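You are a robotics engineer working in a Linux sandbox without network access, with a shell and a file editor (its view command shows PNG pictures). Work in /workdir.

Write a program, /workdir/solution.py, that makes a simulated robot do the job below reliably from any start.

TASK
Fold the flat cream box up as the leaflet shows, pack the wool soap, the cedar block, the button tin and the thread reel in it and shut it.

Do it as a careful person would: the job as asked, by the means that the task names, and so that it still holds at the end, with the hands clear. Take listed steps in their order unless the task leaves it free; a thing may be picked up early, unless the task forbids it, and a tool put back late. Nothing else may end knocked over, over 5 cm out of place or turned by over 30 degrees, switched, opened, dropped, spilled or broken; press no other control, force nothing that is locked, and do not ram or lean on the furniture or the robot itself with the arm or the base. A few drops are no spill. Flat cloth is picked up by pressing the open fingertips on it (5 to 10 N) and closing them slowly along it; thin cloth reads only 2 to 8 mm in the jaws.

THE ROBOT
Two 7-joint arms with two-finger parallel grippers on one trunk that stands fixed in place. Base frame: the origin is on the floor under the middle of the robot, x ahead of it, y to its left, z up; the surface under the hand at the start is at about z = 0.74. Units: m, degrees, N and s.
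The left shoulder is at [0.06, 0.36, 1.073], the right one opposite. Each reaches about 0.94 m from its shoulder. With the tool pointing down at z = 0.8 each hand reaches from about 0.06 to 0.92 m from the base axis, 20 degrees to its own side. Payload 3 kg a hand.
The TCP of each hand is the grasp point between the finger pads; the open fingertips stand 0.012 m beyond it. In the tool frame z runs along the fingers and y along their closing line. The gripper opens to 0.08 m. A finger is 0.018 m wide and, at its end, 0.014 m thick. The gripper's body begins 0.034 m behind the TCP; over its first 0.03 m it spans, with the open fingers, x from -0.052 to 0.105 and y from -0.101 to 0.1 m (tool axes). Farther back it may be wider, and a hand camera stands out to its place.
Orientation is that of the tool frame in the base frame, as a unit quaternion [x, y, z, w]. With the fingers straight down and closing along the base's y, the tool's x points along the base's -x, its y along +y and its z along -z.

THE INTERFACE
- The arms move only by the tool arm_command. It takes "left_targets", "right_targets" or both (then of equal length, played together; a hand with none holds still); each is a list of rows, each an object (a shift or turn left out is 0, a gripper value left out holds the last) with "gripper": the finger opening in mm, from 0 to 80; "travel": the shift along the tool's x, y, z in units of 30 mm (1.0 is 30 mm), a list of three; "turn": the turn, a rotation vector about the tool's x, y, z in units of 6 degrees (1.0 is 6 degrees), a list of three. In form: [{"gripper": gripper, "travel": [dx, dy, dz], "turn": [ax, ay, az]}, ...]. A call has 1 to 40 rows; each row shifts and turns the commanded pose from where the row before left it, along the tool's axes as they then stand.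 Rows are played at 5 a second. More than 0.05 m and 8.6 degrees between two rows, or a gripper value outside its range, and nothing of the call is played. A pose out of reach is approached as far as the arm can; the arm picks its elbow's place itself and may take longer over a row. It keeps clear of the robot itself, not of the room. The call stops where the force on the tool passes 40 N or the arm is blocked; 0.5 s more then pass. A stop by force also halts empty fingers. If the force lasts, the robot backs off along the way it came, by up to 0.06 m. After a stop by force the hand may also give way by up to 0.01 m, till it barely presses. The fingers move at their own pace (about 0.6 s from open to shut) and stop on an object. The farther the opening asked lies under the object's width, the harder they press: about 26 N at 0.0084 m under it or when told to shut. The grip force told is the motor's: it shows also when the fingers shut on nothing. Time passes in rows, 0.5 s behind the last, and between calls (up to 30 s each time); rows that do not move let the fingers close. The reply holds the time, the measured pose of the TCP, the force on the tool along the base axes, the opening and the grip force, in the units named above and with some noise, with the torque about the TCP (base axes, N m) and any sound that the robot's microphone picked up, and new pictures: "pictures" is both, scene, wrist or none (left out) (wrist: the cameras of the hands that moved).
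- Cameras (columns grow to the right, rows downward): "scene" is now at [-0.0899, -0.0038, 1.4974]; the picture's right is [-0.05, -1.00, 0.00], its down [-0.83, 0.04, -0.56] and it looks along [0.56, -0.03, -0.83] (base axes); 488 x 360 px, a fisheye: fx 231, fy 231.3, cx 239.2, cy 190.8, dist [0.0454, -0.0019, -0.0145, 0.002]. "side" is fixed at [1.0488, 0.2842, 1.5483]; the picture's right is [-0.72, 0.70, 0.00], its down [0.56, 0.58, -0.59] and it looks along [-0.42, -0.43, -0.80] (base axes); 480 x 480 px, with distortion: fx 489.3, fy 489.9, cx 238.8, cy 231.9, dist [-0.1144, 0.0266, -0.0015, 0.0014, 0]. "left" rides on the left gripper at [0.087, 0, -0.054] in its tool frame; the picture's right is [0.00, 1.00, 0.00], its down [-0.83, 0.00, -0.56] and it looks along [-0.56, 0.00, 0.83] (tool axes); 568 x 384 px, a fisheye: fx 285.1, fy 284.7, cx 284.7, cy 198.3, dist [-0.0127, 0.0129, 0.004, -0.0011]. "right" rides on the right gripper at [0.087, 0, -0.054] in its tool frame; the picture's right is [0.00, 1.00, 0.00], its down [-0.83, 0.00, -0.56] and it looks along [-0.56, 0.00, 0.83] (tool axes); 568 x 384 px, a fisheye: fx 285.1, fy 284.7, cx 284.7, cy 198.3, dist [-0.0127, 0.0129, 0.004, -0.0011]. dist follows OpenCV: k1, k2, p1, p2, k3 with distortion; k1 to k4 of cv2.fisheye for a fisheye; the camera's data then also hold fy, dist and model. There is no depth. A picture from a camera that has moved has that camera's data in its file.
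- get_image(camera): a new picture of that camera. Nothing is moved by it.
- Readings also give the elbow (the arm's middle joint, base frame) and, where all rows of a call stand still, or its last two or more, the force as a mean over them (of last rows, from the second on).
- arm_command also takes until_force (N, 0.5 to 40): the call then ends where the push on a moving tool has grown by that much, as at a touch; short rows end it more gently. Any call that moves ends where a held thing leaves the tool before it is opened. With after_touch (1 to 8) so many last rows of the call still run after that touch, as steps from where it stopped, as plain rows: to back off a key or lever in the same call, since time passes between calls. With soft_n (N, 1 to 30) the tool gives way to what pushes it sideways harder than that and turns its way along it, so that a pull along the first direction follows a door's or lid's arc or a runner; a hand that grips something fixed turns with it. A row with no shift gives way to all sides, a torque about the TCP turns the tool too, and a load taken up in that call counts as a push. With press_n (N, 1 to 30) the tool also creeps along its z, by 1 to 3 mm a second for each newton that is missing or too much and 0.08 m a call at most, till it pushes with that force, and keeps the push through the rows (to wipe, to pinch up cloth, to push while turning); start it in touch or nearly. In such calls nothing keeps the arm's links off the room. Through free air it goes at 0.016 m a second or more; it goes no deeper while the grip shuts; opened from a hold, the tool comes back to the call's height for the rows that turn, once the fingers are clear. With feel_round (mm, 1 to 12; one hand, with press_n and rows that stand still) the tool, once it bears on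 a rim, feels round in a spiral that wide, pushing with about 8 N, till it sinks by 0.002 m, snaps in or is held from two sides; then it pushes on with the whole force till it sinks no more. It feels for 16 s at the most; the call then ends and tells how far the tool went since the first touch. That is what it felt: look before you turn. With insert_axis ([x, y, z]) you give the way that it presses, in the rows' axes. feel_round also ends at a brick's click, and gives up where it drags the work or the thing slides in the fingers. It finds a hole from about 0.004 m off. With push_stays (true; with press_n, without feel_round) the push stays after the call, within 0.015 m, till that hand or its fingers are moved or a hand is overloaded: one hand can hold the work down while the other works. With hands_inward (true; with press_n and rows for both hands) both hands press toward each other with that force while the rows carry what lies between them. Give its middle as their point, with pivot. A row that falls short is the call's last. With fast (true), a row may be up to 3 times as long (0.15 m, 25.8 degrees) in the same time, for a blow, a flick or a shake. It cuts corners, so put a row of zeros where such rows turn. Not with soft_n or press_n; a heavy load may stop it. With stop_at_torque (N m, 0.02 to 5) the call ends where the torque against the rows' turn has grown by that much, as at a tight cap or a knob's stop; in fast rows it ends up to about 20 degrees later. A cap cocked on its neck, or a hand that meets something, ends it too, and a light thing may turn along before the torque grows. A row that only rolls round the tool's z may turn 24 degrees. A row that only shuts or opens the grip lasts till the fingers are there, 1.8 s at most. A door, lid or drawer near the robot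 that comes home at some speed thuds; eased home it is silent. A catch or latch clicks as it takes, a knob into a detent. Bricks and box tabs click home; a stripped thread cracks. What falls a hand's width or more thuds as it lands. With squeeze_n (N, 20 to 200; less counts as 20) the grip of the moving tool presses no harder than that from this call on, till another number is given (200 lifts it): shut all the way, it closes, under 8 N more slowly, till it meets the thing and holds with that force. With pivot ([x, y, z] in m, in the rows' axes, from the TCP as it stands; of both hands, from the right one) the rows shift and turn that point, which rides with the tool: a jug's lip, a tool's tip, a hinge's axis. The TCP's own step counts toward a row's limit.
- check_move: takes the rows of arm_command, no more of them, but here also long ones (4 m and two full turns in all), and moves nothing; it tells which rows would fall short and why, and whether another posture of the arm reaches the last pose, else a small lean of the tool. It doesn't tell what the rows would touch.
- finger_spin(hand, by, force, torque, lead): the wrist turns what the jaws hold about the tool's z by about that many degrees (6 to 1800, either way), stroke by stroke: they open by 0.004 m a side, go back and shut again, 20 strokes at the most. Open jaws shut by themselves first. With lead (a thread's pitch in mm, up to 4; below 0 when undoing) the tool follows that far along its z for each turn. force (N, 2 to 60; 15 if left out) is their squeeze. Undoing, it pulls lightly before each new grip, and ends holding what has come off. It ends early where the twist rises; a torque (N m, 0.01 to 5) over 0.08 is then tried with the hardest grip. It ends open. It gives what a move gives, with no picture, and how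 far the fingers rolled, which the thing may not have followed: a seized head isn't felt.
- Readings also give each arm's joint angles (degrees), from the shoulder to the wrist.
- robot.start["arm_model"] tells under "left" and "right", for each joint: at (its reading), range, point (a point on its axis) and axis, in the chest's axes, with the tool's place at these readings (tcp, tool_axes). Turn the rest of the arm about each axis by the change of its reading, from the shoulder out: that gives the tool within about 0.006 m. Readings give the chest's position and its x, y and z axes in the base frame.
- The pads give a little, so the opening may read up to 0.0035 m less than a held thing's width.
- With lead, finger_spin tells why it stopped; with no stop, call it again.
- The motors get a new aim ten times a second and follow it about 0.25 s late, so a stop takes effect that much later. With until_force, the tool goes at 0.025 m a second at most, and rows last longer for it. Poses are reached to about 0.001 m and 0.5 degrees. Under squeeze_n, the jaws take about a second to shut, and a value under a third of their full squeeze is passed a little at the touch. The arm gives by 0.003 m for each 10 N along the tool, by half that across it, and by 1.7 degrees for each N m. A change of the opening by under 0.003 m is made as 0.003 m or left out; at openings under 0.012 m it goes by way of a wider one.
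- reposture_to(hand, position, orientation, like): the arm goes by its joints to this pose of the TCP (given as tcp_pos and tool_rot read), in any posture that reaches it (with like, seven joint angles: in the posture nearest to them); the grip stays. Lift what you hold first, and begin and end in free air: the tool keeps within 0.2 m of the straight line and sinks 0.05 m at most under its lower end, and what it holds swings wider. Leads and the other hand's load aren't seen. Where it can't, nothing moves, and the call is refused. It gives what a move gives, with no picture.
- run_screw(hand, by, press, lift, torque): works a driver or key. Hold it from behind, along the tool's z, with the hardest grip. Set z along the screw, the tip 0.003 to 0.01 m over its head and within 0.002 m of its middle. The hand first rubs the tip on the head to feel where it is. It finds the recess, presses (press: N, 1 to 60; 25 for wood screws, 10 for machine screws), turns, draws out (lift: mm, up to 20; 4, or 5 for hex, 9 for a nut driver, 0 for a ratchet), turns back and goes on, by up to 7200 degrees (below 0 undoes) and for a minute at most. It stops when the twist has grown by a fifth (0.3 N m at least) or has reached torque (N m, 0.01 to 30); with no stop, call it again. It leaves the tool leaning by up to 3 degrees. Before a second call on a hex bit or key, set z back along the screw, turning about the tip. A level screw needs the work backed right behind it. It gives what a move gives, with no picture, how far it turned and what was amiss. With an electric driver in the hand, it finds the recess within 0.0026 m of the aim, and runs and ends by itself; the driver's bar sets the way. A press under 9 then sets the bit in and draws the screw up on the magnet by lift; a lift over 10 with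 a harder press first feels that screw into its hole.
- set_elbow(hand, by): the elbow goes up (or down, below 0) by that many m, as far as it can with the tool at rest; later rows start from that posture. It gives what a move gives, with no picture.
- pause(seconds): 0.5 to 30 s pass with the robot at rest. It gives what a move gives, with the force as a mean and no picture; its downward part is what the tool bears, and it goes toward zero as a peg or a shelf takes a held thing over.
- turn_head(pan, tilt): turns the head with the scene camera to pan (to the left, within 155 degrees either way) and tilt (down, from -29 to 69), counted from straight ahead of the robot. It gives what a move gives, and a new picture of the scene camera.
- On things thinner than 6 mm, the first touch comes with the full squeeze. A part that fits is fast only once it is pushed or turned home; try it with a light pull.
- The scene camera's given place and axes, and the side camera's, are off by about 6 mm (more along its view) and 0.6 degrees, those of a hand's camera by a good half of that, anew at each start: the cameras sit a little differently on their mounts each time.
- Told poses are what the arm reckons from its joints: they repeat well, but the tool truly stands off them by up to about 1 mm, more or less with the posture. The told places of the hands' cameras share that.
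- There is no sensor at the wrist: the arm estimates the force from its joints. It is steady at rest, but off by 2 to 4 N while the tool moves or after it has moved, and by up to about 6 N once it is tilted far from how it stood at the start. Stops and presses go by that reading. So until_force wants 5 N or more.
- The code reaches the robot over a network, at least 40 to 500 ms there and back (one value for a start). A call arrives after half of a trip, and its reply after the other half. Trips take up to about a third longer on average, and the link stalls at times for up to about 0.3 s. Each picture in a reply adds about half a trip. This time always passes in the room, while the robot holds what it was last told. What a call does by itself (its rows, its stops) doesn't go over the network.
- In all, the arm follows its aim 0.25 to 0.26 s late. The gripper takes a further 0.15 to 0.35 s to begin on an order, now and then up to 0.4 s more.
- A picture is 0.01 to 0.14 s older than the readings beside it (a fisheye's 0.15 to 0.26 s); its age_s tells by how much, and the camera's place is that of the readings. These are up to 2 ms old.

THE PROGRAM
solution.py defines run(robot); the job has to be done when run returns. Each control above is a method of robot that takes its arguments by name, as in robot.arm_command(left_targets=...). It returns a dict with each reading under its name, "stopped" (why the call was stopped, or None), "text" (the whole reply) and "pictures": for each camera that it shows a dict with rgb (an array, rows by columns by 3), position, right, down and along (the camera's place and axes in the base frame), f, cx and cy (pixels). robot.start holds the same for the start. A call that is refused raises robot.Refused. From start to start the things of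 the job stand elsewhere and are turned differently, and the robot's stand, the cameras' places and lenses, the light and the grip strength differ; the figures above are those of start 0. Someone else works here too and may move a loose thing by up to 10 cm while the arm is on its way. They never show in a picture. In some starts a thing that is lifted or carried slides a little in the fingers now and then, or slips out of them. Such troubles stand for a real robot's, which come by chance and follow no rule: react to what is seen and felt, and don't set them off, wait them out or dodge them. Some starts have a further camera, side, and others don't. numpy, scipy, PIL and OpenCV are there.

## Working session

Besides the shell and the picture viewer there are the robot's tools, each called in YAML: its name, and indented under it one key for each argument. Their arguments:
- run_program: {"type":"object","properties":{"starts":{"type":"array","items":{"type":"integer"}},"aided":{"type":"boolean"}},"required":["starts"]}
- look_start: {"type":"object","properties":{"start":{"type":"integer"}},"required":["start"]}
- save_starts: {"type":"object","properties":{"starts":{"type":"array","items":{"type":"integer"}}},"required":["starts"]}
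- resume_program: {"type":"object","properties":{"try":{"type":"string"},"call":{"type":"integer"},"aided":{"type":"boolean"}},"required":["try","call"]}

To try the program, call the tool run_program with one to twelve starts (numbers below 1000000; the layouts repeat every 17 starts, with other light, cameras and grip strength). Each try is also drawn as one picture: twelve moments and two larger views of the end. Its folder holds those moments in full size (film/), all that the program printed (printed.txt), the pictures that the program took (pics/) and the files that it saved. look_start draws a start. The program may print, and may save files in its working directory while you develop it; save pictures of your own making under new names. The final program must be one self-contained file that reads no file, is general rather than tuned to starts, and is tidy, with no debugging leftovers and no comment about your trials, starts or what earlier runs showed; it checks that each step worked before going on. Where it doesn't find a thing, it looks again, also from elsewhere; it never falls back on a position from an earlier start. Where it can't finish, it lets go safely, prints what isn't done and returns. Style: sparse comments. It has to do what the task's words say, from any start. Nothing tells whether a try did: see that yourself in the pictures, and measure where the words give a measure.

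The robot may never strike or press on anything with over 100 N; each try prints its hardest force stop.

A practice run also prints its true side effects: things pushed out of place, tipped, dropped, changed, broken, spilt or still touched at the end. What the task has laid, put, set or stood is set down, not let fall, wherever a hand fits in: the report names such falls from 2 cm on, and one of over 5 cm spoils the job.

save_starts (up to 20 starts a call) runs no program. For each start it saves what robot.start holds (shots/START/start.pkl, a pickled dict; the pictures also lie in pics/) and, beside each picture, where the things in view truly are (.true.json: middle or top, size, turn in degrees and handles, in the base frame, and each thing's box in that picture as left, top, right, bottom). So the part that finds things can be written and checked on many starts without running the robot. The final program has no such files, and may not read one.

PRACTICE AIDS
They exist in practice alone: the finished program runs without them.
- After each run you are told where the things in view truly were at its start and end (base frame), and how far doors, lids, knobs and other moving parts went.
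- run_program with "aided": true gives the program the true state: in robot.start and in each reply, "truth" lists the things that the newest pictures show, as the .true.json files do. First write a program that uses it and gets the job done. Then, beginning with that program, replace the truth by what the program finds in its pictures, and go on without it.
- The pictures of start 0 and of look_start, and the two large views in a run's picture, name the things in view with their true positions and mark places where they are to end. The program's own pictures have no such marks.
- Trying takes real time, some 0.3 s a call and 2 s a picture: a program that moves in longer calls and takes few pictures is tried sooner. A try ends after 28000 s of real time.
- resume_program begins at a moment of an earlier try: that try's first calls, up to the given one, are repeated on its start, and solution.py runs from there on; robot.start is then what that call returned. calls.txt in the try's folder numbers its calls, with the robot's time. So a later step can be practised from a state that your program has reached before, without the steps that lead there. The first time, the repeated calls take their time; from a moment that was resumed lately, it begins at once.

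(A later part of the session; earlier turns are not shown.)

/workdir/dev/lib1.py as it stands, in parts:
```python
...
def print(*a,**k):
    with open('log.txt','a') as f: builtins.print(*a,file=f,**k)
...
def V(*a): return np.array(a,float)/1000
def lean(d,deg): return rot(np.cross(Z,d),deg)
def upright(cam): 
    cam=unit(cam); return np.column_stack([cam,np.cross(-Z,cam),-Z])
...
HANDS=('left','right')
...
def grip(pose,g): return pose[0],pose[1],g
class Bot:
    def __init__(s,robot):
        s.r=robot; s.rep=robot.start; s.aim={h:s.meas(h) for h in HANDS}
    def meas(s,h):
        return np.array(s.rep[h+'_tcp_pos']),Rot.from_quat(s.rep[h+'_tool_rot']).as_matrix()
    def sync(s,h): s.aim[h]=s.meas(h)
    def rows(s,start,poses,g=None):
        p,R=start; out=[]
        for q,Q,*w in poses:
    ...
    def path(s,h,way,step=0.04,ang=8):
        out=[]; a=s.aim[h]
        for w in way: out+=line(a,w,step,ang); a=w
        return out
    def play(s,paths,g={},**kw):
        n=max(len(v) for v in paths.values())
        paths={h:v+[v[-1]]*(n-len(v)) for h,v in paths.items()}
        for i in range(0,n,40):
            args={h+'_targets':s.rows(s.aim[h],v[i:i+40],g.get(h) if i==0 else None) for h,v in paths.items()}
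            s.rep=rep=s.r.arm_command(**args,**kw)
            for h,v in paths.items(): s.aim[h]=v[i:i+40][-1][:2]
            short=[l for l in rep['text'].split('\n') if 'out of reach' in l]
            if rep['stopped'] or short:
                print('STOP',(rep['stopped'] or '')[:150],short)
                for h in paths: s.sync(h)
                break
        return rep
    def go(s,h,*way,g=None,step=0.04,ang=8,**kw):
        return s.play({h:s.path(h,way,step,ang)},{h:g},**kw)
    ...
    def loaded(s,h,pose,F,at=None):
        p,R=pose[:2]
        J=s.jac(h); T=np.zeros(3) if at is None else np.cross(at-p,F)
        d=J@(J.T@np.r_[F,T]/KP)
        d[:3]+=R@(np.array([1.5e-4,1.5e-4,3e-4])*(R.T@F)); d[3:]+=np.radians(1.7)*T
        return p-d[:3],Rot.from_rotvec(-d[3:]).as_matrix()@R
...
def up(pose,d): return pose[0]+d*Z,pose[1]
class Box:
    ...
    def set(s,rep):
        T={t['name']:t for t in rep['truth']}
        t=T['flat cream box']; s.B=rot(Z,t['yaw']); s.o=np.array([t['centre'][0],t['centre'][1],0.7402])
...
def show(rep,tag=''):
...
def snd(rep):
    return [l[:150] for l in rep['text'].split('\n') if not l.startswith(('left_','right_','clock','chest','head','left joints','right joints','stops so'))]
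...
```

```bash
cd /workdir; cat $(ls -dt runs/*|head -1)/log.txt | cut -c1-250
```

```text
hold l t 7.2 err [ 1.7 -0.3 10. ] [-0.  -0.3 -0.1] F [-4.1, 1.1, 18.9] g 0.0791 0.0 
down t=11.0 B[42.8  0. ] F=[-0.4, -0.2, 5.6] | box=[0.594, -0.021, 0.741] -175.0 t0
push t=12.4 B[36.  -0.1] F=[-10.4, -1.5, 5.9] | box=[0.596, -0.021, 0.741] -174.0 t0
60 t=15.1 B[19.8 32.6] F=[0.5, 0.2, 1.6] | box=[0.598, -0.021, 0.741] -174.0 t0, Rside=15.4
rel t=15.9 B[43.2 35.5] F=[1.1, 0.0, -0.1] | box=[0.598, -0.021, 0.741] -174.0 t0, Rside=15.4
90 t=18.6 B[ 2.5 29.7] F=[-3.5, 1.1, 2.5] | box=[0.599, -0.02, 0.741] -173.0 t0, Rside=88.3
   rest t=20.4 B[45.9 36. ] F=[0.3, 1.7, 0.6] | box=[0.598, -0.02, 0.741] -174.0 t0, Rside=43.3
105 t=23.5 B[-4.5 28.8] F=[-4.6, 0.1, 2.0] | box=[0.598, -0.02, 0.741] -174.0 t0, Rside=102.1
   rest t=25.5 B[46.2 36.3] F=[1.5, 1.7, 1.4] | box=[0.598, -0.02, 0.741] -174.0 t0, Rside=50.9
120 t=28.8 B[-11.5  27. ] F=[-4.1, -0.6, 2.5] | box=[0.598, -0.02, 0.741] -174.0 t0, Rside=117.4
   rest t=30.6 B[45.9 35.8] F=[2.0, 1.0, 2.2] | box=[0.598, -0.02, 0.741] -174.0 t0, Rside=58.5
120 t=33.9 B[-10.9  27. ] F=[-5.8, 1.5, 2.2] | box=[0.598, -0.02, 0.741] -174.0 t0, Rside=116.5
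held t=38.5 B[-11.   26.9] F=[-5.4, 1.4, 2.1] | box=[0.598, -0.02, 0.741] -174.0 t0, Rside=116.7
   rest t=40.3 B[46.5 36.7] F=[1.8, 0.9, 0.4] | box=[0.598, -0.02, 0.741] -174.0 t0, Rside=66.9
135 t=43.8 B[-17.2  23.5] F=[-4.3, -0.3, 3.0] | box=[0.598, -0.02, 0.741] -174.0 t0, Rside=131.8
   rest t=45.6 B[45.6 35.6] F=[1.3, -1.0, 1.2] | box=[0.598, -0.02, 0.741] -174.0 t0, Rside=70.8
135 t=49.1 B[-17.3  22.8] F=[-4.8, -0.8, 0.8] | box=[0.598, -0.02, 0.741] -174.0 t0, Rside=132.8
held t=53.7 B[-17.3  22.8] F=[-4.6, 0.0, 0.0] | box=[0.598, -0.02, 0.741] -174.0 t0, Rside=132.8
   rest t=55.8 B[46.5 36.4] F=[0.9, 0.0, 0.5] | box=[0.598, -0.02, 0.741] -174.0 t0, Rside=77.7
150 t=59.4 B[-20.8  20.1] F=[-10.1, -1.0, 9.1] | box=[0.598, -0.02, 0.741] -174.0 t0, Rbe=-8.0, Rfe=-8.0, Rside=139.3
   rest t=61.2 B[46.3 36. ] F=[-0.7, 2.4, 0.3] | box=[0.598, -0.02, 0.741] -174.0 t0, Rside=79.7
150 t=64.9 B[-20.9  20.1] F=[-11.2, -1.8, 10.3] | box=[0.598, -0.02, 0.741] -174.0 t0, Rbe=-8.0, Rfe=-8.0, Rside=139.3
held t=69.5 B[-21.7  19.4] F=[-8.7, -1.1, 8.3] | box=[0.598, -0.02, 0.741] -173.0 t0, Rbe=-16.6, Rfe=-16.7, Rside=141.8
   rest t=71.4 B[46.2 36.5] F=[1.2, 0.0, 1.9] | box=[0.598, -0.02, 0.741] -174.0 t0, Rbe=-3.7, Rfe=-3.7, Rside=83.7
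hold l t 79.1 err [ 1.8 -0.1 10.9] [-0.4 -0.3 -0.1] F [-4.7, 3.3, 19.6] g 0.0798 0.0 
down t=84.4 B[33.9  0.6] F=[-1.4, -0.6, 3.4] | box=[0.597, -0.021, 0.742] -174.0 t0, Rbe=-3.7, Rside=83.7
push t=85.8 B[29.5  1.5] F=[13.3, 0.0, 2.1] | box=[0.597, -0.022, 0.742] -174.0 t0, Lwing=2.4, Rbe=-3.7, Rside=83.7
60 t=88.4 B[14.9 26.1] F=[0.0, 0.3, 1.4] | box=[0.597, -0.022, 0.742] -174.0 t0, Lwing=17.5, Rbe=-3.7, Rside=83.7
rel t=90.0 B[35.6 35.7] F=[0.6, 1.5, 1.8] | box=[0.597, -0.022, 0.742] -174.0 t0, Lwing=17.5, Rbe=-3.7, Rside=83.7
90 t=92.7 B[ 4.6 26.9] F=[4.2, 2.2, 5.3] | box=[0.597, -0.022, 0.742] -174.0 t0, Lwing=82.7, Rbe=-3.7, Rside=83.7
   rest t=94.5 B[39.2 35.7] F=[-0.2, 0.2, 1.2] | box=[0.597, -0.022, 0.742] -174.0 t0, Lwing=40.6, Rbe=-3.7, Rside=83.7
90 t=97.2 B[ 3.7 24.6] F=[2.7, 3.8, -2.4] | box=[0.597, -0.022, 0.742] -174.0 t0, Lwing=86.1, Rbe=-3.7, Rside=83.7
held t=101.8 B[ 3.6 24.6] F=[2.6, 3.5, -2.0] | box=[0.597, -0.023, 0.742] -174.0 t0, Lwing=86.3, Rbe=-3.7, Rside=83.7
   rest t=103.8 B[38.3 36.3] F=[-0.6, -0.2, 1.9] | box=[0.597, -0.023, 0.742] -174.0 t0, Lwing=48.6, Rbe=-3.7, Rside=83.7
120 t=107.0 B[-7.  23.8] F=[5.5, 1.6, 1.4] | box=[0.597, -0.023, 0.742] -174.0 t0, Lwing=110.7, Rbe=-3.7, Rside=83.7
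   rest t=108.9 B[38.7 36.1] F=[0.7, -0.6, 1.5] | box=[0.597, -0.023, 0.742] -174.0 t0, Lwing=55.6, Rbe=-3.7, Rside=83.7
150 t=112.7 B[-15.8  18.4] F=[0.4, -0.5, 6.5] | box=[0.597, -0.023, 0.742] -174.0 t0, Lwing=136.4, Rbe=-3.7, Rside=83.7
   rest t=114.5 B[39.3 36.8] F=[-0.3, 1.2, 0.7] | box=[0.597, -0.023, 0.742] -174.0 t0, Lwing=69.6, Rbe=-3.7, Rside=83.7
150 t=118.2 B[-16.3  17.6] F=[1.7, 1.0, 6.4] | box=[0.597, -0.023, 0.742] -174.0 t0, Lwing=139.2, Rbe=-3.7, Rside=83.7
held t=122.8 B[-16.6  17.3] F=[1.3, 0.8, 6.3] | box=[0.597, -0.023, 0.742] -174.0 t0, Lwing=140.1, Rbe=-3.7, Rside=83.7
   rest t=124.6 B[38.5 36.8] F=[-0.4, 0.1, 1.8] | box=[0.597, -0.023, 0.742] -174.0 t0, Lwing=81.3, Rbe=-3.7, Rside=83.7
180 t=128.9 B[-21.   7.] F=[-1.6, 1.3, 7.6] | box=[0.597, -0.023, 0.742] -174.0 t0, Lwing=169.1, Rbe=-3.7, Rside=83.7
   rest t=130.8 B[40.  37.1] F=[-0.3, -0.1, 1.2] | box=[0.597, -0.023, 0.742] -174.0 t0, Lwing=89.2, Rbe=-3.7, Rside=83.7
180 t=135.1 B[-20.    6.8] F=[-1.2, -1.1, 5.2] | box=[0.597, -0.023, 0.742] -174.0 t0, Lwing=168.7, Rbe=-3.7, Rside=83.7
held t=139.7 B[-20.1   6.5] F=[-0.8, -1.4, 4.8] | box=[0.597, -0.023, 0.742] -174.0 t0, Lwing=169.7, Rbe=-3.7, Rside=83.7
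   rest t=141.5 B[39.8 36.5] F=[0.4, 2.1, -0.2] | box=[0.597, -0.023, 0.742] -174.0 t0, Lwing=99.9, Rbe=-3.7, Rside=83.7
 | box=[0.597, -0.023, 0.742] -174.0 t0, Lwing=99.9, Rbe=-3.7, Rside=83.7
```

```bash
cd /workdir/dev; cat > g_core.py <<'E'
def truth_angles(rep):
    return {t['name'][15:]:t['now'] for t in rep.get('truth',[]) if 'now' in t}
def cs(deg): return np.cos(np.radians(deg)),np.sin(np.radians(deg))
class Job:
    def __init__(s,robot):
        s.b=Bot(robot); s.box=Box(robot.start); s.held={}
        s.F,s.K=HANDS if (s.box.B@Y)[1]<0 else HANDS[::-1]
        s.side={s.F:-Y,s.K:Y}
    def log(s,h,tag):
        b=s.b; p,R=b.meas(h); q=s.box.B.T@(p+R@V(0,0,12)-s.box.o)*1000
        show(b.rep,f"{tag} t={b.rep['clock']} {h[0]}{np.round(q,1)} F={np.round(s.box.B.T@b.rep[h+'_force'],1)} g={b.rep[h+'_opening']*1000:.1f} {snd(b.rep) or ''}")
    def look(s,pic='both'):
        h=s.F; s.b.go(h,s.b.aim[h],pictures=pic); s.box.set(s.b.rep); s.ang=truth_angles(s.b.rep)
    def park(s,h,d=150,z=130):
        b=s.b; p,R=b.aim[h]; q=s.box.B.T@(p-s.box.o)*1000
        top=(s.box.w(V(q[0],q[1],max(q[2],75))),R)
        return [top,(s.box.w(V(q[0]*0.5,q[1]+d*s.side[h][1],z)),R)]
    def enter(s,h,P,g,d=0.1):
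        side=s.box.B@s.side[h]
        s.b.go(h,(P[0]+d*side+0.09*Z,P[1]),up(P,0.06),up(P,0.012),g=g)
    def hold(s,h,x,y,tilt=20,g=80,N=24):
        b=s.b; cam=s.side[h]
        P=s.box.pose(V(x,y,3),lean(cam,tilt)@upright(cam),V(8,0,12))
        s.enter(h,P,g)
        b.go(h,b.loaded(h,P,N*Z),step=0.005); s.log(h,'hold'); s.held[h]=P
    def unhold(s,h,away=True):
        b=s.b; P=s.held.pop(h)
        b.go(h,up(P,0.003),up(P,0.06),step=0.02)
        if away: b.go(h,*s.park(h))
    def fold(s,h,cam,hinge,out,L,name,top,dwell=4,Fr=11,give=0.3):
        b,box=s.b,s.box
        R0=upright(cam); pt=V(0,-12*np.sign(R0[:,1]@out),12)
        def pose(q,al): return box.pose(hinge+out*q[0]/1000+Z*q[1]/1000,lean(out,al)@R0,pt)
        def face(th,r=L):
            c,n=cs(th); return np.array([r*c+1.5*n,1.5+r*n-1.5*c])
        def edge(th,al,F,drop=0,N=0):
            c,n=cs(th); q=face(th,L-F*give)-drop*np.array(cs(90-al))
            return b.loaded(h,pose(q,al),box.B@(out*c+Z*n)*F+N*Z)
        P=pose((L+4,0),-3); s.enter(h,P,0)
        b.go(h,up(P,0.002),b.loaded(h,P,3*Z),step=0.005); s.log(h,'down')
        b.go(h,edge(0,-3,Fr,N=3),step=0.003); s.log(h,'push')
        b.go(h,*[edge(th,np.interp(th,[10,45],[-3,8]),Fr) for th in range(6,43,6)]); s.log(h,'lifted')
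        b.go(h,pose((L+4,22),5),pose((L+6,12),0),pictures='wrist'); s.log(h,'rest')
        box.set(b.rep); t0=truth_angles(b.rep)[name]; d0=max(face(t0)[1]-1,0)
        way=[pose((L+4,1),0),edge(t0,0,8,d0)]
        for th in np.arange(t0+7,85,7):
            way.append(edge(th,np.interp(th,[t0,45,60,90],[0,10,10,0]),np.interp(th,[35,70],[8,0]),np.interp(th,[45,75],[d0,0.28*L])))
        way+=[pose(face(th,0.72*L),0) for th in np.linspace(92,top,int((top-92)/10)+2)]
        b.go(h,*way,*[way[-1]]*(5*dwell)); s.log(h,'over')
        b.go(h,*[pose(face(th,0.72*L),0) for th in np.linspace(top,60,6)],pose((L*0.8,55),0),pictures='wrist'); s.log(h,'done')
        box.set(b.rep)
    def ear(s,h,sx,sy,top=152,dwell=3):
        b,box=s.b,s.box
        c,n=cs(truth_angles(b.rep).get(('right' if sx>0 else 'left')+' side',80))
        w=sx*c*X+n*Z; inward=-sx*n*X+c*Z
        def pose(psi,gap=0,z=21):
            c,n=cs(psi); d=sy*c*Y+n*inward; m=-sy*n*Y+c*inward
            p=V(81.3*sx,63*sy,1.5)+(w*27+d*28-m*(1.5+gap))/1000; p[2]=z/1000
            return box.pose(p,upright(-m*[1,1,0]),V(-8.5,0,12))
        P=pose(-8,6)
        b.go(h,up(P,0.06),P,g=0)
        way=[pose(a) for a in np.arange(0,top+1,8)]
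        b.go(h,*way,*[way[-1]]*(5*dwell),ang=8.5); s.log(h,'ear')
        b.go(h,*[pose(a) for a in np.arange(top,63,-8)],pose(64,0,65),ang=8.5,pictures='wrist'); s.log(h,'done')
        box.set(b.rep)
    def sides(s):
        W,H='right','left'; k=s.side[W][1]
        for sx in (1,-1):
            s.hold(H,-25*sx,-40*k)
            s.fold(W,s.side[W],V(81.3*sx,42*k,0),sx*X,38.2,('right' if sx>0 else 'left')+' side',144)
            s.b.go(W,*s.park(W)); s.unhold(H,False)
    def ears(s):
        s.hold(s.F,0,-48,tilt=12)
        for sx in (1,-1): s.ear(s.K,sx,1)
        s.unhold(s.F); s.look()
        s.hold(s.K,0,140,tilt=12)
        for sx in (1,-1): s.ear(s.F,sx,-1)
        s.b.go(s.F,*s.park(s.F)); s.unhold(s.K); s.look()
    def ready(s):
        b=s.b
        b.play({h:b.path(h,[s.box.pose(s.side[h]*0.23+0.16*Z,upright(s.side[h]),V(0,0,0))]) for h in HANDS})
E
cat > m.py <<'E'
def run(robot):
    j=Job(robot); j.ready(); j.sides(); j.ears()
    show(robot.get_image(camera='side'))
E
cat lib1.py g_core.py m.py > ../solution.py
```

```text
(no output)
```

run_program:
  starts: [0]
  aided: true

```text
start 0: the program ran to its end; ended at 125 s after 47 calls; force stops 4, the hardest at 126 N; side effects: none; picture: runs/022_start0/film.png
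truly, at the start (base frame, m): flat cream box middle [0.593, -0.021, 0.741], turned -175.0 degrees; wool soap middle [0.826, 0.025, 0.749], turned -48.0 degrees; flat cream box inside top [0.593, -0.022, 0.743], turned -175.0 degrees; cedar block middle [0.783, -0.215, 0.749], turned -140.0 degrees; button tin middle [0.395, -0.03, 0.749], turned 49.0 degrees; thread reel middle [0.446, -0.148, 0.75], turned 32.0 degrees; flat cream box right lid wing middle [0.518, -0.198, 0.741], turned to 0.0 degrees (shut 90.0, open 0.0); flat cream box lid flap middle [0.615, -0.264, 0.741], turned to 0.0 degrees (shut 90.0, open 0.0); box leaflet middle [0.661, -0.431, 0.873], turned -180.0 degrees; flat cream box lid middle [0.608, -0.187, 0.741], turned to -0.0 degrees (shut 90.0, open 0.0); flat cream box right back ear middle [0.501, -0.115, 0.741], turned to 0.0 degrees (shut 90.0, open 0.0); flat cream box back wall middle [0.601, -0.107, 0.741], turned to -0.0 degrees (shut 90.0, open 0.0); flat cream box inner wall middle [0.581, 0.11, 0.741], turned to 0.0 degrees (shut 90.0, open 0.0); flat cream box left lid wing middle [0.7, -0.182, 0.741], turned to 0.0 degrees (shut 90.0, open 0.0); flat cream box right side middle [0.492, -0.03, 0.741], turned to 0.0 degrees (shut 90.0, open 0.0); flat cream box wall top middle [0.583, 0.088, 0.741], turned to -0.0 degrees (shut 90.0, open 0.0)
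truly, at the end (base frame, m): flat cream box middle [0.581, 0.081, 0.742], turned -177.0 degrees; wool soap middle [0.826, 0.025, 0.749], turned -48.0 degrees; flat cream box inside top [0.581, 0.08, 0.743], turned -177.0 degrees; cedar block middle [0.783, -0.215, 0.749], turned -140.0 degrees; button tin middle [0.395, -0.03, 0.749], turned 49.0 degrees; thread reel middle [0.446, -0.148, 0.75], turned 32.0 degrees; flat cream box lid flap middle [0.595, -0.162, 0.742], turned to 0.0 degrees (shut 90.0, open 0.0); flat cream box lid middle [0.591, -0.086, 0.741], turned to 0.0 degrees (shut 90.0, open 0.0); flat cream box right lid wing middle [0.499, -0.093, 0.742], turned to 0.1 degrees (shut 90.0, open 0.0); flat cream box inner wall middle [0.574, 0.213, 0.741], turned to 0.0 degrees (shut 90.0, open 0.0); flat cream box left lid wing middle [0.682, -0.083, 0.742], turned to 0.1 degrees (shut 90.0, open 0.0); flat cream box wall top middle [0.575, 0.19, 0.741], turned to 0.0 degrees (shut 90.0, open 0.0); flat cream box left front ear middle [0.665, 0.173, 0.76], turned to -1.5 degrees (shut 90.0, open 0.0); flat cream box front wall middle [0.577, 0.167, 0.741], turned to -0.0 degrees (shut 90.0, open 0.0); flat cream box back wall middle [0.586, -0.005, 0.742], turned to -0.0 degrees (shut 90.0, open 0.0); box leaflet middle [0.661, -0.431, 0.873], turned -180.0 degrees
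truly, parts that move: flat cream box right lid wing turns from 90 (shut) to 0 (open) degrees: 0 at the start, 0 to 0.1 on the way, 0.1 at the end; flat cream box lid flap turns from 90 (shut) to 0 (open) degrees: 0 at the start, 0 to 0 on the way, 0 at the end; flat cream box lid turns from 90 (shut) to 0 (open) degrees: -0 at the start, -0 to -0 on the way, 0 at the end; flat cream box right back ear turns from 90 (shut) to 0 (open) degrees: 0 at the start, -7.1 to 0.6 on the way, -1.3 at the end; flat cream box back wall turns from 90 (shut) to 0 (open) degrees: -0 at the start, -0 to 0.2 on the way, -0 at the end; flat cream box inner wall turns from 90 (shut) to 0 (open) degrees: 0 at the start, 0 to 0 on the way, 0 at the end; flat cream box left lid wing turns from 90 (shut) to 0 (open) degrees: 0 at the start, 0 to 0.1 on the way, 0.1 at the end; flat cream box right side turns from 90 (shut) to 0 (open) degrees: 0 at the start, 0 to 135.7 on the way, 62.1 at the end
```

```bash
cd /workdir; cat $(ls -dt runs/*|head -1)/log.txt | cut -c1-250; tail -3 $(ls -dt runs/*|head -1)/calls.txt
```

```text
hold t=6.8 l[-24.3 -32.7   5.6] F=[ 7.8 -3.2 19.7] g=79.8  | box=[0.593, -0.021, 0.741] -175.0 t0
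down t=10.9 r[136.1  42.5   0.6] F=[1.  0.1 5.9] g=0.0  | box=[0.593, -0.021, 0.741] -175.0 t0
push t=12.3 r[129.7  42.7   0.7] F=[10.   1.7  6.1] g=0.0  | box=[0.596, -0.02, 0.741] -174.0 t0
lifted t=14.3 r[118.8  41.8  20.9] F=[ 1.  -1.6  0.8] g=0.0  | box=[0.599, -0.019, 0.741] -173.0 t0, Lfe=0.6, Rside=5.0
rest t=15.3 r[138.   41.9  12.3] F=[-0.8  0.3  0.6] g=0.0  | box=[0.599, -0.02, 0.741] -173.0 t0, Lfe=0.6, Rside=5.0
over t=24.0 r[71.3 40.8 22. ] F=[ 2.7 -1.8  8.3] g=0.0  | box=[0.602, -0.018, 0.741] -172.0 t0, Lfe=0.6, Rbe=-2.9, Rfe=-2.9, Rside=135.7
done t=26.0 r[123.7  41.7  55.1] F=[-1.1 -0.8  0.1] g=0.0  | box=[0.602, -0.018, 0.741] -172.0 t0, Lfe=0.6, Rbe=-1.2, Rfe=-1.2, Rside=77.6
hold t=33.4 l[ 25.8 -31.9   5.6] F=[ 4.9 -0.9 19.1] g=79.8  | box=[0.6, -0.019, 0.741] -172.0 t0, Lfe=0.6, Rbe=-1.2, Rfe=-1.2, Rside=74.2
down t=37.8 r[-135.2   41.5    0.9] F=[ 2.7 -0.1  5.1] g=0.0  | box=[0.601, -0.019, 0.741] -172.0 t0, Lfe=0.6, Rfe=-1.2, Rside=74.2
push t=39.2 r[-130.    43.5    1. ] F=[-13.1  -0.3   2. ] g=0.0  | box=[0.599, -0.019, 0.741] -173.0 t0, Lfe=0.6, Rfe=-1.2, Rside=74.2
lifted t=41.2 r[-121.3   44.2   21.8] F=[-11.7   2.5   4.8] g=0.0  | box=[0.598, -0.02, 0.741] -173.0 t0, Lfe=0.6, Lside=36.3, Rbe=-1.2, Rfe=-1.2, Rside=74.2
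rest t=42.3 r[-137.6   41.9   13. ] F=[-0.8  0.7  2.2] g=0.0  | box=[0.599, -0.02, 0.741] -173.0 t0, Lfe=0.6, Lside=13.1, Rbe=-1.2, Rfe=-1.2, Rside=74.2
over t=50.8 r[-73.7  42.2  22.4] F=[-3.2 -0.   5.7] g=0.0  | box=[0.599, -0.02, 0.741] -173.0 t0, Lbe=-5.0, Lfe=-5.0, Lside=136.7, Rfe=-1.2, Rside=74.2
done t=52.8 r[-123.9   41.9   55. ] F=[-0.1  0.6 -0.2] g=0.0  | box=[0.599, -0.02, 0.741] -173.0 t0, Lbe=-0.9, Lfe=-0.9, Lside=78.2, Rbe=-1.2, Rfe=-1.2, Rside=74.2
hold t=60.7 l[  0.6 -40.2   4.4] F=[ 4.  -0.4 19.6] g=79.4  | box=[0.6, -0.02, 0.741] -173.0 t0, Lfe=-0.9, Lside=78.1, Rfe=-1.2, Rside=74.2
STOP  ['right hand out of reach, approached as far as the arm can: row 13 (row 13: the arm would meet the other arm; short by 0.007 m and 3.0 degrees)']
STOP stopped in row 3 (right hand): the force on the tool passed its limit at 126 N (the readings are from after the stop); the commanded pose is now the m []
ear t=66.1 r[95.5 91.4 37.6] F=[-0.9 -2.   4.6] g=0.0 ['stopped in row 3 (right hand): the force on the tool passed its limit at 126 N (the readings are from after the stop); the commanded pose is now the m'] | box=[0.6, -0.02, 0.742] -173.0 t0, Lfe=
STOP stopped in row 19 (right hand): the force on the tool passed its limit at 54 N (the readings are from after the stop) (hand on the other arm); the com []
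done t=70.3 r[56.7 64.5 25. ] F=[0.1 0.4 1.4] g=0.0 ['stopped in row 19 (right hand): the force on the tool passed its limit at 54 N (the readings are from after the stop) (hand on the other arm); the com'] | box=[0.617, 0.026, 0.742] -169.0 t0, Lsid
STOP stopped in row 18 (right hand): the force on the tool passed its limit at 55 N (the readings are from after the stop) (hand on the other arm); the com []
ear t=77.9 r[-57.3  67.4  20.3] F=[-0.6 -0.8 -0.4] g=0.0 ['stopped in row 18 (right hand): the force on the tool passed its limit at 55 N (the readings are from after the stop) (hand on the other arm); the com'] | box=[0.574, 0.061, 0.742] -175.0 t0,
STOP stopped in row 4 (right hand): the force on the tool passed its limit at 53 N (the readings are from after the stop) (hand on the other arm); the comm []
done t=79.2 r[-62.   67.3  21.8] F=[0.6 0.5 0.5] g=0.0 ['stopped in row 4 (right hand): the force on the tool passed its limit at 53 N (the readings are from after the stop) (hand on the other arm); the comm'] | box=[0.582, 0.081, 0.742] -176.0 t0, L
hold t=87.5 r[ -0.  132.5   4.4] F=[ 3.1 -0.9 19.7] g=79.8  | box=[0.581, 0.081, 0.742] -177.0 t0, Lbe=1.2, Rbe=-1.3
ear t=98.6 l[ 51.9 -84.6  20.9] F=[1.  0.4 0.2] g=0.0  | box=[0.581, 0.081, 0.742] -177.0 t0, Lbe=1.2, Rfe=-1.1, Rside=62.1
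done t=102.8 l[  54.7 -131.2   59.6] F=[ 1.2  0.6 -0.4] g=0.0  | box=[0.581, 0.081, 0.742] -177.0 t0, Lbe=1.2, Rbe=-1.3, Rfe=-1.1
ear t=114.8 l[-77.6 -93.7  21.1] F=[ 3.1 -0.6 -0.3] g=0.0  | box=[0.581, 0.081, 0.742] -177.0 t0, Lbe=1.2, Lfe=-6.9, Lside=71.6
done t=118.3 l[ -73.9 -140.2   59.8] F=[1.4 1.6 0.1] g=0.0  | box=[0.581, 0.081, 0.742] -177.0 t0, Lbe=1.2, Lfe=-1.5, Rbe=-1.3
 | box=[0.581, 0.081, 0.742] -177.0 t0, Lfe=-1.5
45 123.2 s arm_command
46 124.8 s arm_command
47 125.0 s get_image
```

```bash
cd /workdir/dev; python3 - <<'E'
s=open('lib1.py').read()
s=s.replace("""            args={h+'_targets'""","""            s.clear({h:v[i:i+40] for h,v in paths.items()},g)
            args={h+'_targets'""")
s=s.replace("""                print('STOP',(rep['stopped'] or '')[:150],short)
                for h in paths: s.sync(h)
                break""","""                print('STOP',(rep['stopped'] or '')[:400],short)
                for h in paths: s.sync(h)
                if 'until_force' not in kw: raise Abort()
                break""")
s=s.replace("class Bot:","""class Abort(Exception): pass
def hand_boxes(g):
    a=g/2
    B=[(-9,9,a,a+12,-6,12),(-10.5,10.5,a+4,a+26,-34,-6),(-9,9,-a-12,-a,-6,12),(-10.5,10.5,-a-26,-a-4,-34,-6),
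       (-21,21,-100,100,-55,-34),(-31,31,-104,104,-100,-55),(-52,-28,-17,17,-83,-45),(66,109,-17,17,-92,-50),(25,75,-6,6,-95,-68),
       (-42,42,-42,42,-290,-107),(-30,30,-95,95,-160,-107)]
    return np.array(B,float).reshape(-1,3,2)/1000
def hand_points(g):
    out=[]
    for b in hand_boxes(g):
        out.append(np.stack(np.meshgrid(*[np.linspace(lo,hi,max(2,int((hi-lo)/0.012)+1)) for lo,hi in b]),-1).reshape(-1,3))
    return np.vstack(out)
def hand_gap(A,ga,B,gb):
    best=1
    for (P,gp),(Q,gq) in (((A,ga),(B,gb)),((B,gb),(A,ga))):
        pts=(hand_points(gp)@P[1].T+P[0]-Q[0])@Q[1]; bx=hand_boxes(gq)
        d=np.maximum(bx[None,:,:,0]-pts[:,None],pts[:,None]-bx[None,:,:,1])
        best=min(best,(np.linalg.norm(np.maximum(d,0),axis=2)+np.minimum(d.max(2),0)).min())
    return best*1000
class Bot:
    def clear(s,paths,g):
        n=len(next(iter(paths.values()))); gs={h:g.get(h) if g.get(h) is not None else s.rep[h+'_opening']*1000 for h in HANDS}; m=[]
        for i in sorted(set(range(0,n,2))|{n-1}):
            P={h:paths[h][i] if h in paths else s.meas(h) for h in HANDS}
            if np.linalg.norm(P['left'][0]-P['right'][0])<0.26: m.append((round(hand_gap(P['left'],gs['left'],P['right'],gs['right'])),i))
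        if m and min(m)[0]<12:
            print('   gap',min(m),'of',n)
            if min(m)[0]<0: raise Abort()""")
s=s[:s.index('def hold(')] if 'def hold(' in s else s
open('lib1.py','w').write(s)
s=open('g_core.py').read()
s=s.replace("g=80,N=24","g=80,N=32").replace("Fr=11,give=0.3","Fr=9,give=0.35")
a=s.index("    def ear(s"); b_=s.index("    def sides(s)")
s=s[:a]+'''    def ear(s,h,sx,sy,top=155,dwell=3):
        b,box=s.b,s.box
        c,n=cs(truth_angles(b.rep).get(('right' if sx>0 else 'left')+' side',78))
        w=sx*c*X+n*Z; inward=-sx*n*X+c*Z
        R=lean(sy*Y,10)@upright(sy*Y)
        def pose(psi,gap=0,z=21):
            c,n=cs(psi); d=sy*c*Y+n*inward; m=-sy*n*Y+c*inward
            r=np.interp(psi,[0,90,150],[25,28,27])
            p=V(81.3*sx,63*sy,1.5)+(w*27+d*r-m*(1.5+gap+12*abs(m[0])+8.5*abs(m[1])))/1000
            corner=np.array([12*np.clip(m[0]*2,-1,1),8.5*np.clip(m[1]*2,-1,1),0])
            p-=d*(corner@d)/1000; p[2]=z/1000
            return box.pose(p,R,V(0,0,12))
        P=pose(-8,6)
        b.go(h,up(b.aim[h],max(0,P[0][2]+0.05-b.aim[h][0][2])),up(P,0.05),g=0)
        way=[pose(a) for a in np.linspace(0,top,12)]
        b.go(h,P,*way,*[way[-1]]*(5*dwell),step=0.012); s.log(h,'ear')
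        b.go(h,*[pose(a) for a in np.linspace(top,60,5)],pose(60,0,65),pictures='wrist'); s.log(h,'done')
        box.set(b.rep)
'''+s[b_:]
s=s.replace("""        s.hold(s.F,0,-48,tilt=12)
""","""        s.hold(s.F,0,-58,tilt=14,g=70,N=20)
""").replace("s.hold(s.K,0,140,tilt=12)","s.hold(s.K,0,150,tilt=12,N=20)")
open('g_core.py','w').write(s)
open('m.py','w').write('''def run(robot):
    j=Job(robot)
    try:
        j.ready(); j.sides(); j.ears()
    except Abort: pass
    show(robot.get_image(camera='side'))
''')
E
cat lib1.py g_core.py m.py > ../solution.py
```

```text
(no output)
```

run_program:
  starts: [0]
  aided: true

```text
start 0: the program ran to its end; ended at 124 s after 47 calls; force stops 0; side effects: none; picture: runs/023_start0/film.png
truly, at the start (base frame, m): flat cream box middle [0.593, -0.021, 0.741], turned -175.0 degrees; wool soap middle [0.826, 0.025, 0.749], turned -48.0 degrees; flat cream box inside top [0.593, -0.022, 0.743], turned -175.0 degrees; cedar block middle [0.783, -0.215, 0.749], turned -140.0 degrees; button tin middle [0.395, -0.03, 0.749], turned 49.0 degrees; thread reel middle [0.446, -0.148, 0.75], turned 32.0 degrees; flat cream box right lid wing middle [0.518, -0.198, 0.741], turned to 0.0 degrees (shut 90.0, open 0.0); flat cream box lid flap middle [0.615, -0.264, 0.741], turned to 0.0 degrees (shut 90.0, open 0.0); box leaflet middle [0.661, -0.431, 0.873], turned -180.0 degrees; flat cream box lid middle [0.608, -0.187, 0.741], turned to -0.0 degrees (shut 90.0, open 0.0); flat cream box right back ear middle [0.501, -0.115, 0.741], turned to 0.0 degrees (shut 90.0, open 0.0); flat cream box back wall middle [0.601, -0.107, 0.741], turned to -0.0 degrees (shut 90.0, open 0.0); flat cream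 box inner wall middle [0.581, 0.11, 0.741], turned to 0.0 degrees (shut 90.0, open 0.0); flat cream box left lid wing middle [0.7, -0.182, 0.741], turned to 0.0 degrees (shut 90.0, open 0.0); flat cream box right side middle [0.492, -0.03, 0.741], turned to 0.0 degrees (shut 90.0, open 0.0); flat cream box wall top middle [0.583, 0.088, 0.741], turned to -0.0 degrees (shut 90.0, open 0.0)
truly, at the end (base frame, m): flat cream box middle [0.596, -0.022, 0.742], turned -174.0 degrees; wool soap middle [0.826, 0.025, 0.749], turned -48.0 degrees; flat cream box inside top [0.597, -0.024, 0.743], turned -174.0 degrees; cedar block middle [0.783, -0.215, 0.749], turned -140.0 degrees; button tin middle [0.395, -0.03, 0.749], turned 49.0 degrees; thread reel middle [0.446, -0.148, 0.75], turned 32.0 degrees; box leaflet middle [0.661, -0.435, 0.873], turned -180.0 degrees; flat cream box lid flap middle [0.62, -0.265, 0.742], turned to 0.0 degrees (shut 90.0, open 0.0); flat cream box inner wall middle [0.584, 0.109, 0.742], turned to -0.0 degrees (shut 90.0, open 0.0); flat cream box lid middle [0.613, -0.188, 0.742], turned to 0.0 degrees (shut 90.0, open 0.0); flat cream box wall top middle [0.586, 0.087, 0.742], turned to -0.0 degrees (shut 90.0, open 0.0); flat cream box left lid wing middle [0.704, -0.182, 0.742], turned to 0.0 degrees (shut 90.0, open 0.0); flat cream box right lid wing middle [0.522, -0.2, 0.742], turned to 0.0 degrees (shut 90.0, open 0.0); flat cream box front wall middle [0.588, 0.064, 0.742], turned to 0.6 degrees (shut 90.0, open 0.0); flat cream box left front ear middle [0.654, 0.048, 0.767], turned to 87.9 degrees (shut 90.0, open 0.0); flat cream box right front ear middle [0.526, 0.035, 0.767], turned to 90.7 degrees (shut 90.0, open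 0.0)
truly, parts that move: flat cream box right lid wing turns from 90 (shut) to 0 (open) degrees: 0 at the start, 0 to 0 on the way, 0 at the end; flat cream box lid flap turns from 90 (shut) to 0 (open) degrees: 0 at the start, 0 to 0 on the way, 0 at the end; flat cream box lid turns from 90 (shut) to 0 (open) degrees: -0 at the start, -0 to 0.1 on the way, 0 at the end; flat cream box right back ear turns from 90 (shut) to 0 (open) degrees: 0 at the start, -6.7 to 160.7 on the way, 91 at the end; flat cream box back wall turns from 90 (shut) to 0 (open) degrees: -0 at the start, -0 to -0 on the way, -0 at the end; flat cream box inner wall turns from 90 (shut) to 0 (open) degrees: 0 at the start, 0 to 0 on the way, -0 at the end; flat cream box left lid wing turns from 90 (shut) to 0 (open) degrees: 0 at the start, 0 to 0 on the way, 0 at the end; flat cream box right side turns from 90 (shut) to 0 (open) degrees: 0 at the start, 0 to 137.5 on the way, 72.4 at the end
```

```bash
cd /workdir; cat $(ls -dt runs/*|head -1)/log.txt | cut -c1-330; tail -3 $(ls -dt runs/*|head -1)/calls.txt
```

```text
hold t=7.2 l[-24.2 -33.    5.6] F=[ 5.7 -4.1 25.1] g=80.1  | box=[0.593, -0.021, 0.741] -175.0 t0
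down t=11.3 r[136.   42.5   0.6] F=[-1.  -0.4  5.3] g=0.0  | box=[0.593, -0.021, 0.741] -175.0 t0
push t=12.7 r[131.7  42.2   0.7] F=[11.4 -1.1  9.5] g=0.0  | box=[0.594, -0.021, 0.741] -175.0 t0
lifted t=14.8 r[123.2  43.5  18.4] F=[8.5 3.3 1.4] g=0.0  | box=[0.597, -0.021, 0.741] -174.0 t0, Rside=30.2
rest t=15.9 r[137.4  42.3  12.1] F=[-0.1 -0.4 -0.4] g=0.0  | box=[0.597, -0.021, 0.741] -174.0 t0, Rside=9.4
over t=24.5 r[72.8 41.1 21.1] F=[ 4.7 -0.5  7. ] g=0.0  | box=[0.598, -0.021, 0.741] -174.0 t0, Rbe=-6.7, Rfe=-6.8, Rside=137.5
done t=26.5 r[124.3  42.4  54.1] F=[0.  1.  1.9] g=0.0  | box=[0.598, -0.021, 0.741] -174.0 t0, Rbe=-0.8, Rfe=-0.8, Rside=78.6
hold t=34.4 l[ 25.4 -32.6   5.6] F=[ 5.9 -5.  28.6] g=80.1  | box=[0.597, -0.021, 0.741] -174.0 t0, Rbe=-0.8, Rfe=-0.8, Rside=74.7
down t=39.5 r[-135.4   42.     0.6] F=[ 2.6 -0.5  4.3] g=0.0  | box=[0.597, -0.021, 0.741] -174.0 t0, Rfe=-0.8, Rside=74.7
push t=40.9 r[-131.3   43.8    1. ] F=[-13.7   1.4   1.6] g=0.0  | box=[0.596, -0.021, 0.741] -174.0 t0, Rfe=-0.8, Rside=74.7
lifted t=43.0 r[-122.8   44.3   22.1] F=[-13.2   1.9   4.2] g=0.0  | box=[0.596, -0.022, 0.741] -174.0 t0, Lside=37.1, Rfe=-0.8, Rside=74.7
rest t=44.1 r[-137.7   41.4   12.4] F=[-1.7 -1.5  1.7] g=0.0  | box=[0.596, -0.022, 0.741] -174.0 t0, Lside=13.5, Rbe=-0.8, Rfe=-0.8, Rside=74.7
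over t=52.7 r[-74.2  42.2  22.1] F=[-3.3  0.   6.1] g=0.0  | box=[0.596, -0.022, 0.741] -174.0 t0, Lbe=-4.3, Lfe=-4.3, Lside=136.4, Rfe=-0.8, Rside=74.7
done t=54.8 r[-123.6   41.9   53.9] F=[-2.2  1.4  1.3] g=0.0  | box=[0.596, -0.022, 0.741] -174.0 t0, Lbe=-1.0, Lfe=-0.9, Lside=78.1, Rbe=-0.8, Rfe=-0.8, Rside=74.7
hold t=62.1 l[  1.5 -50.5   4.3] F=[ 3.1  1.3 15.9] g=70.3  | box=[0.596, -0.022, 0.741] -174.0 t0, Lfe=-0.9, Lside=78.1, Rfe=-0.8, Rside=74.7
ear t=71.3 r[63.9 46.4 20.7] F=[-2.2  1.7  2. ] g=0.0  | box=[0.596, -0.022, 0.741] -174.0 t0, Lfe=-0.9, Lside=78.1, Rbe=160.7, Rfe=-0.8, Rside=72.3
done t=73.5 r[77.3 86.2 65.1] F=[ 0.1  0.2 -0.6] g=0.0  | box=[0.596, -0.022, 0.741] -174.0 t0, Lfe=-0.9, Lside=78.1, Rbe=91.1, Rfe=-0.8, Rside=72.0
ear t=82.4 r[-62.6  47.1  21.1] F=[1.4 0.7 0.9] g=0.0  | box=[0.596, -0.022, 0.741] -174.0 t0, Lbe=158.1, Lfe=-0.9, Lside=71.7, Rfe=-0.8, Rside=72.0, front=0.6
done t=84.5 r[-76.1  86.9  65.1] F=[-0.6  0.1  1.9] g=0.0  | box=[0.596, -0.022, 0.741] -174.0 t0, Lbe=89.6, Lfe=-0.9, Lside=71.6, Rfe=-0.8, Rside=72.0, front=0.6
hold t=92.9 r[  0.1 142.1   4.5] F=[ 5.4 -1.9 17.3] g=79.4  | box=[0.596, -0.022, 0.742] -174.0 t0, Lbe=89.6, Lside=71.6, Rbe=91.0
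ear t=104.3 l[ 62.6 -47.3  21. ] F=[ 0.4  0.1 -1.1] g=0.0  | box=[0.596, -0.022, 0.742] -174.0 t0, Lbe=89.6, Rfe=159.3, Rside=72.8, front=0.6
done t=106.4 l[ 76.7 -87.3  64.9] F=[ 0.6  0.3 -1.4] g=0.0  | box=[0.596, -0.022, 0.742] -174.0 t0, Lbe=89.6, Rbe=91.0, Rfe=90.7, Rside=72.4, front=0.6
ear t=115.4 l[-62.1 -47.8  21.4] F=[ 2.1 -0.3  1.2] g=0.0  | box=[0.596, -0.022, 0.742] -174.0 t0, Lbe=89.6, Lfe=155.3, Lside=73.6, front=0.6
done t=117.4 l[-75.  -87.5  65.7] F=[0.8 0.2 0.4] g=0.0  | box=[0.596, -0.022, 0.742] -174.0 t0, Lbe=89.6, Lfe=87.9, Lside=73.3, Rbe=91.0, front=0.6
 | box=[0.596, -0.022, 0.742] -174.0 t0, Lfe=87.9, Rfe=90.7, front=0.6
45 122.4 s arm_command
46 123.2 s arm_command
47 123.5 s get_image
```

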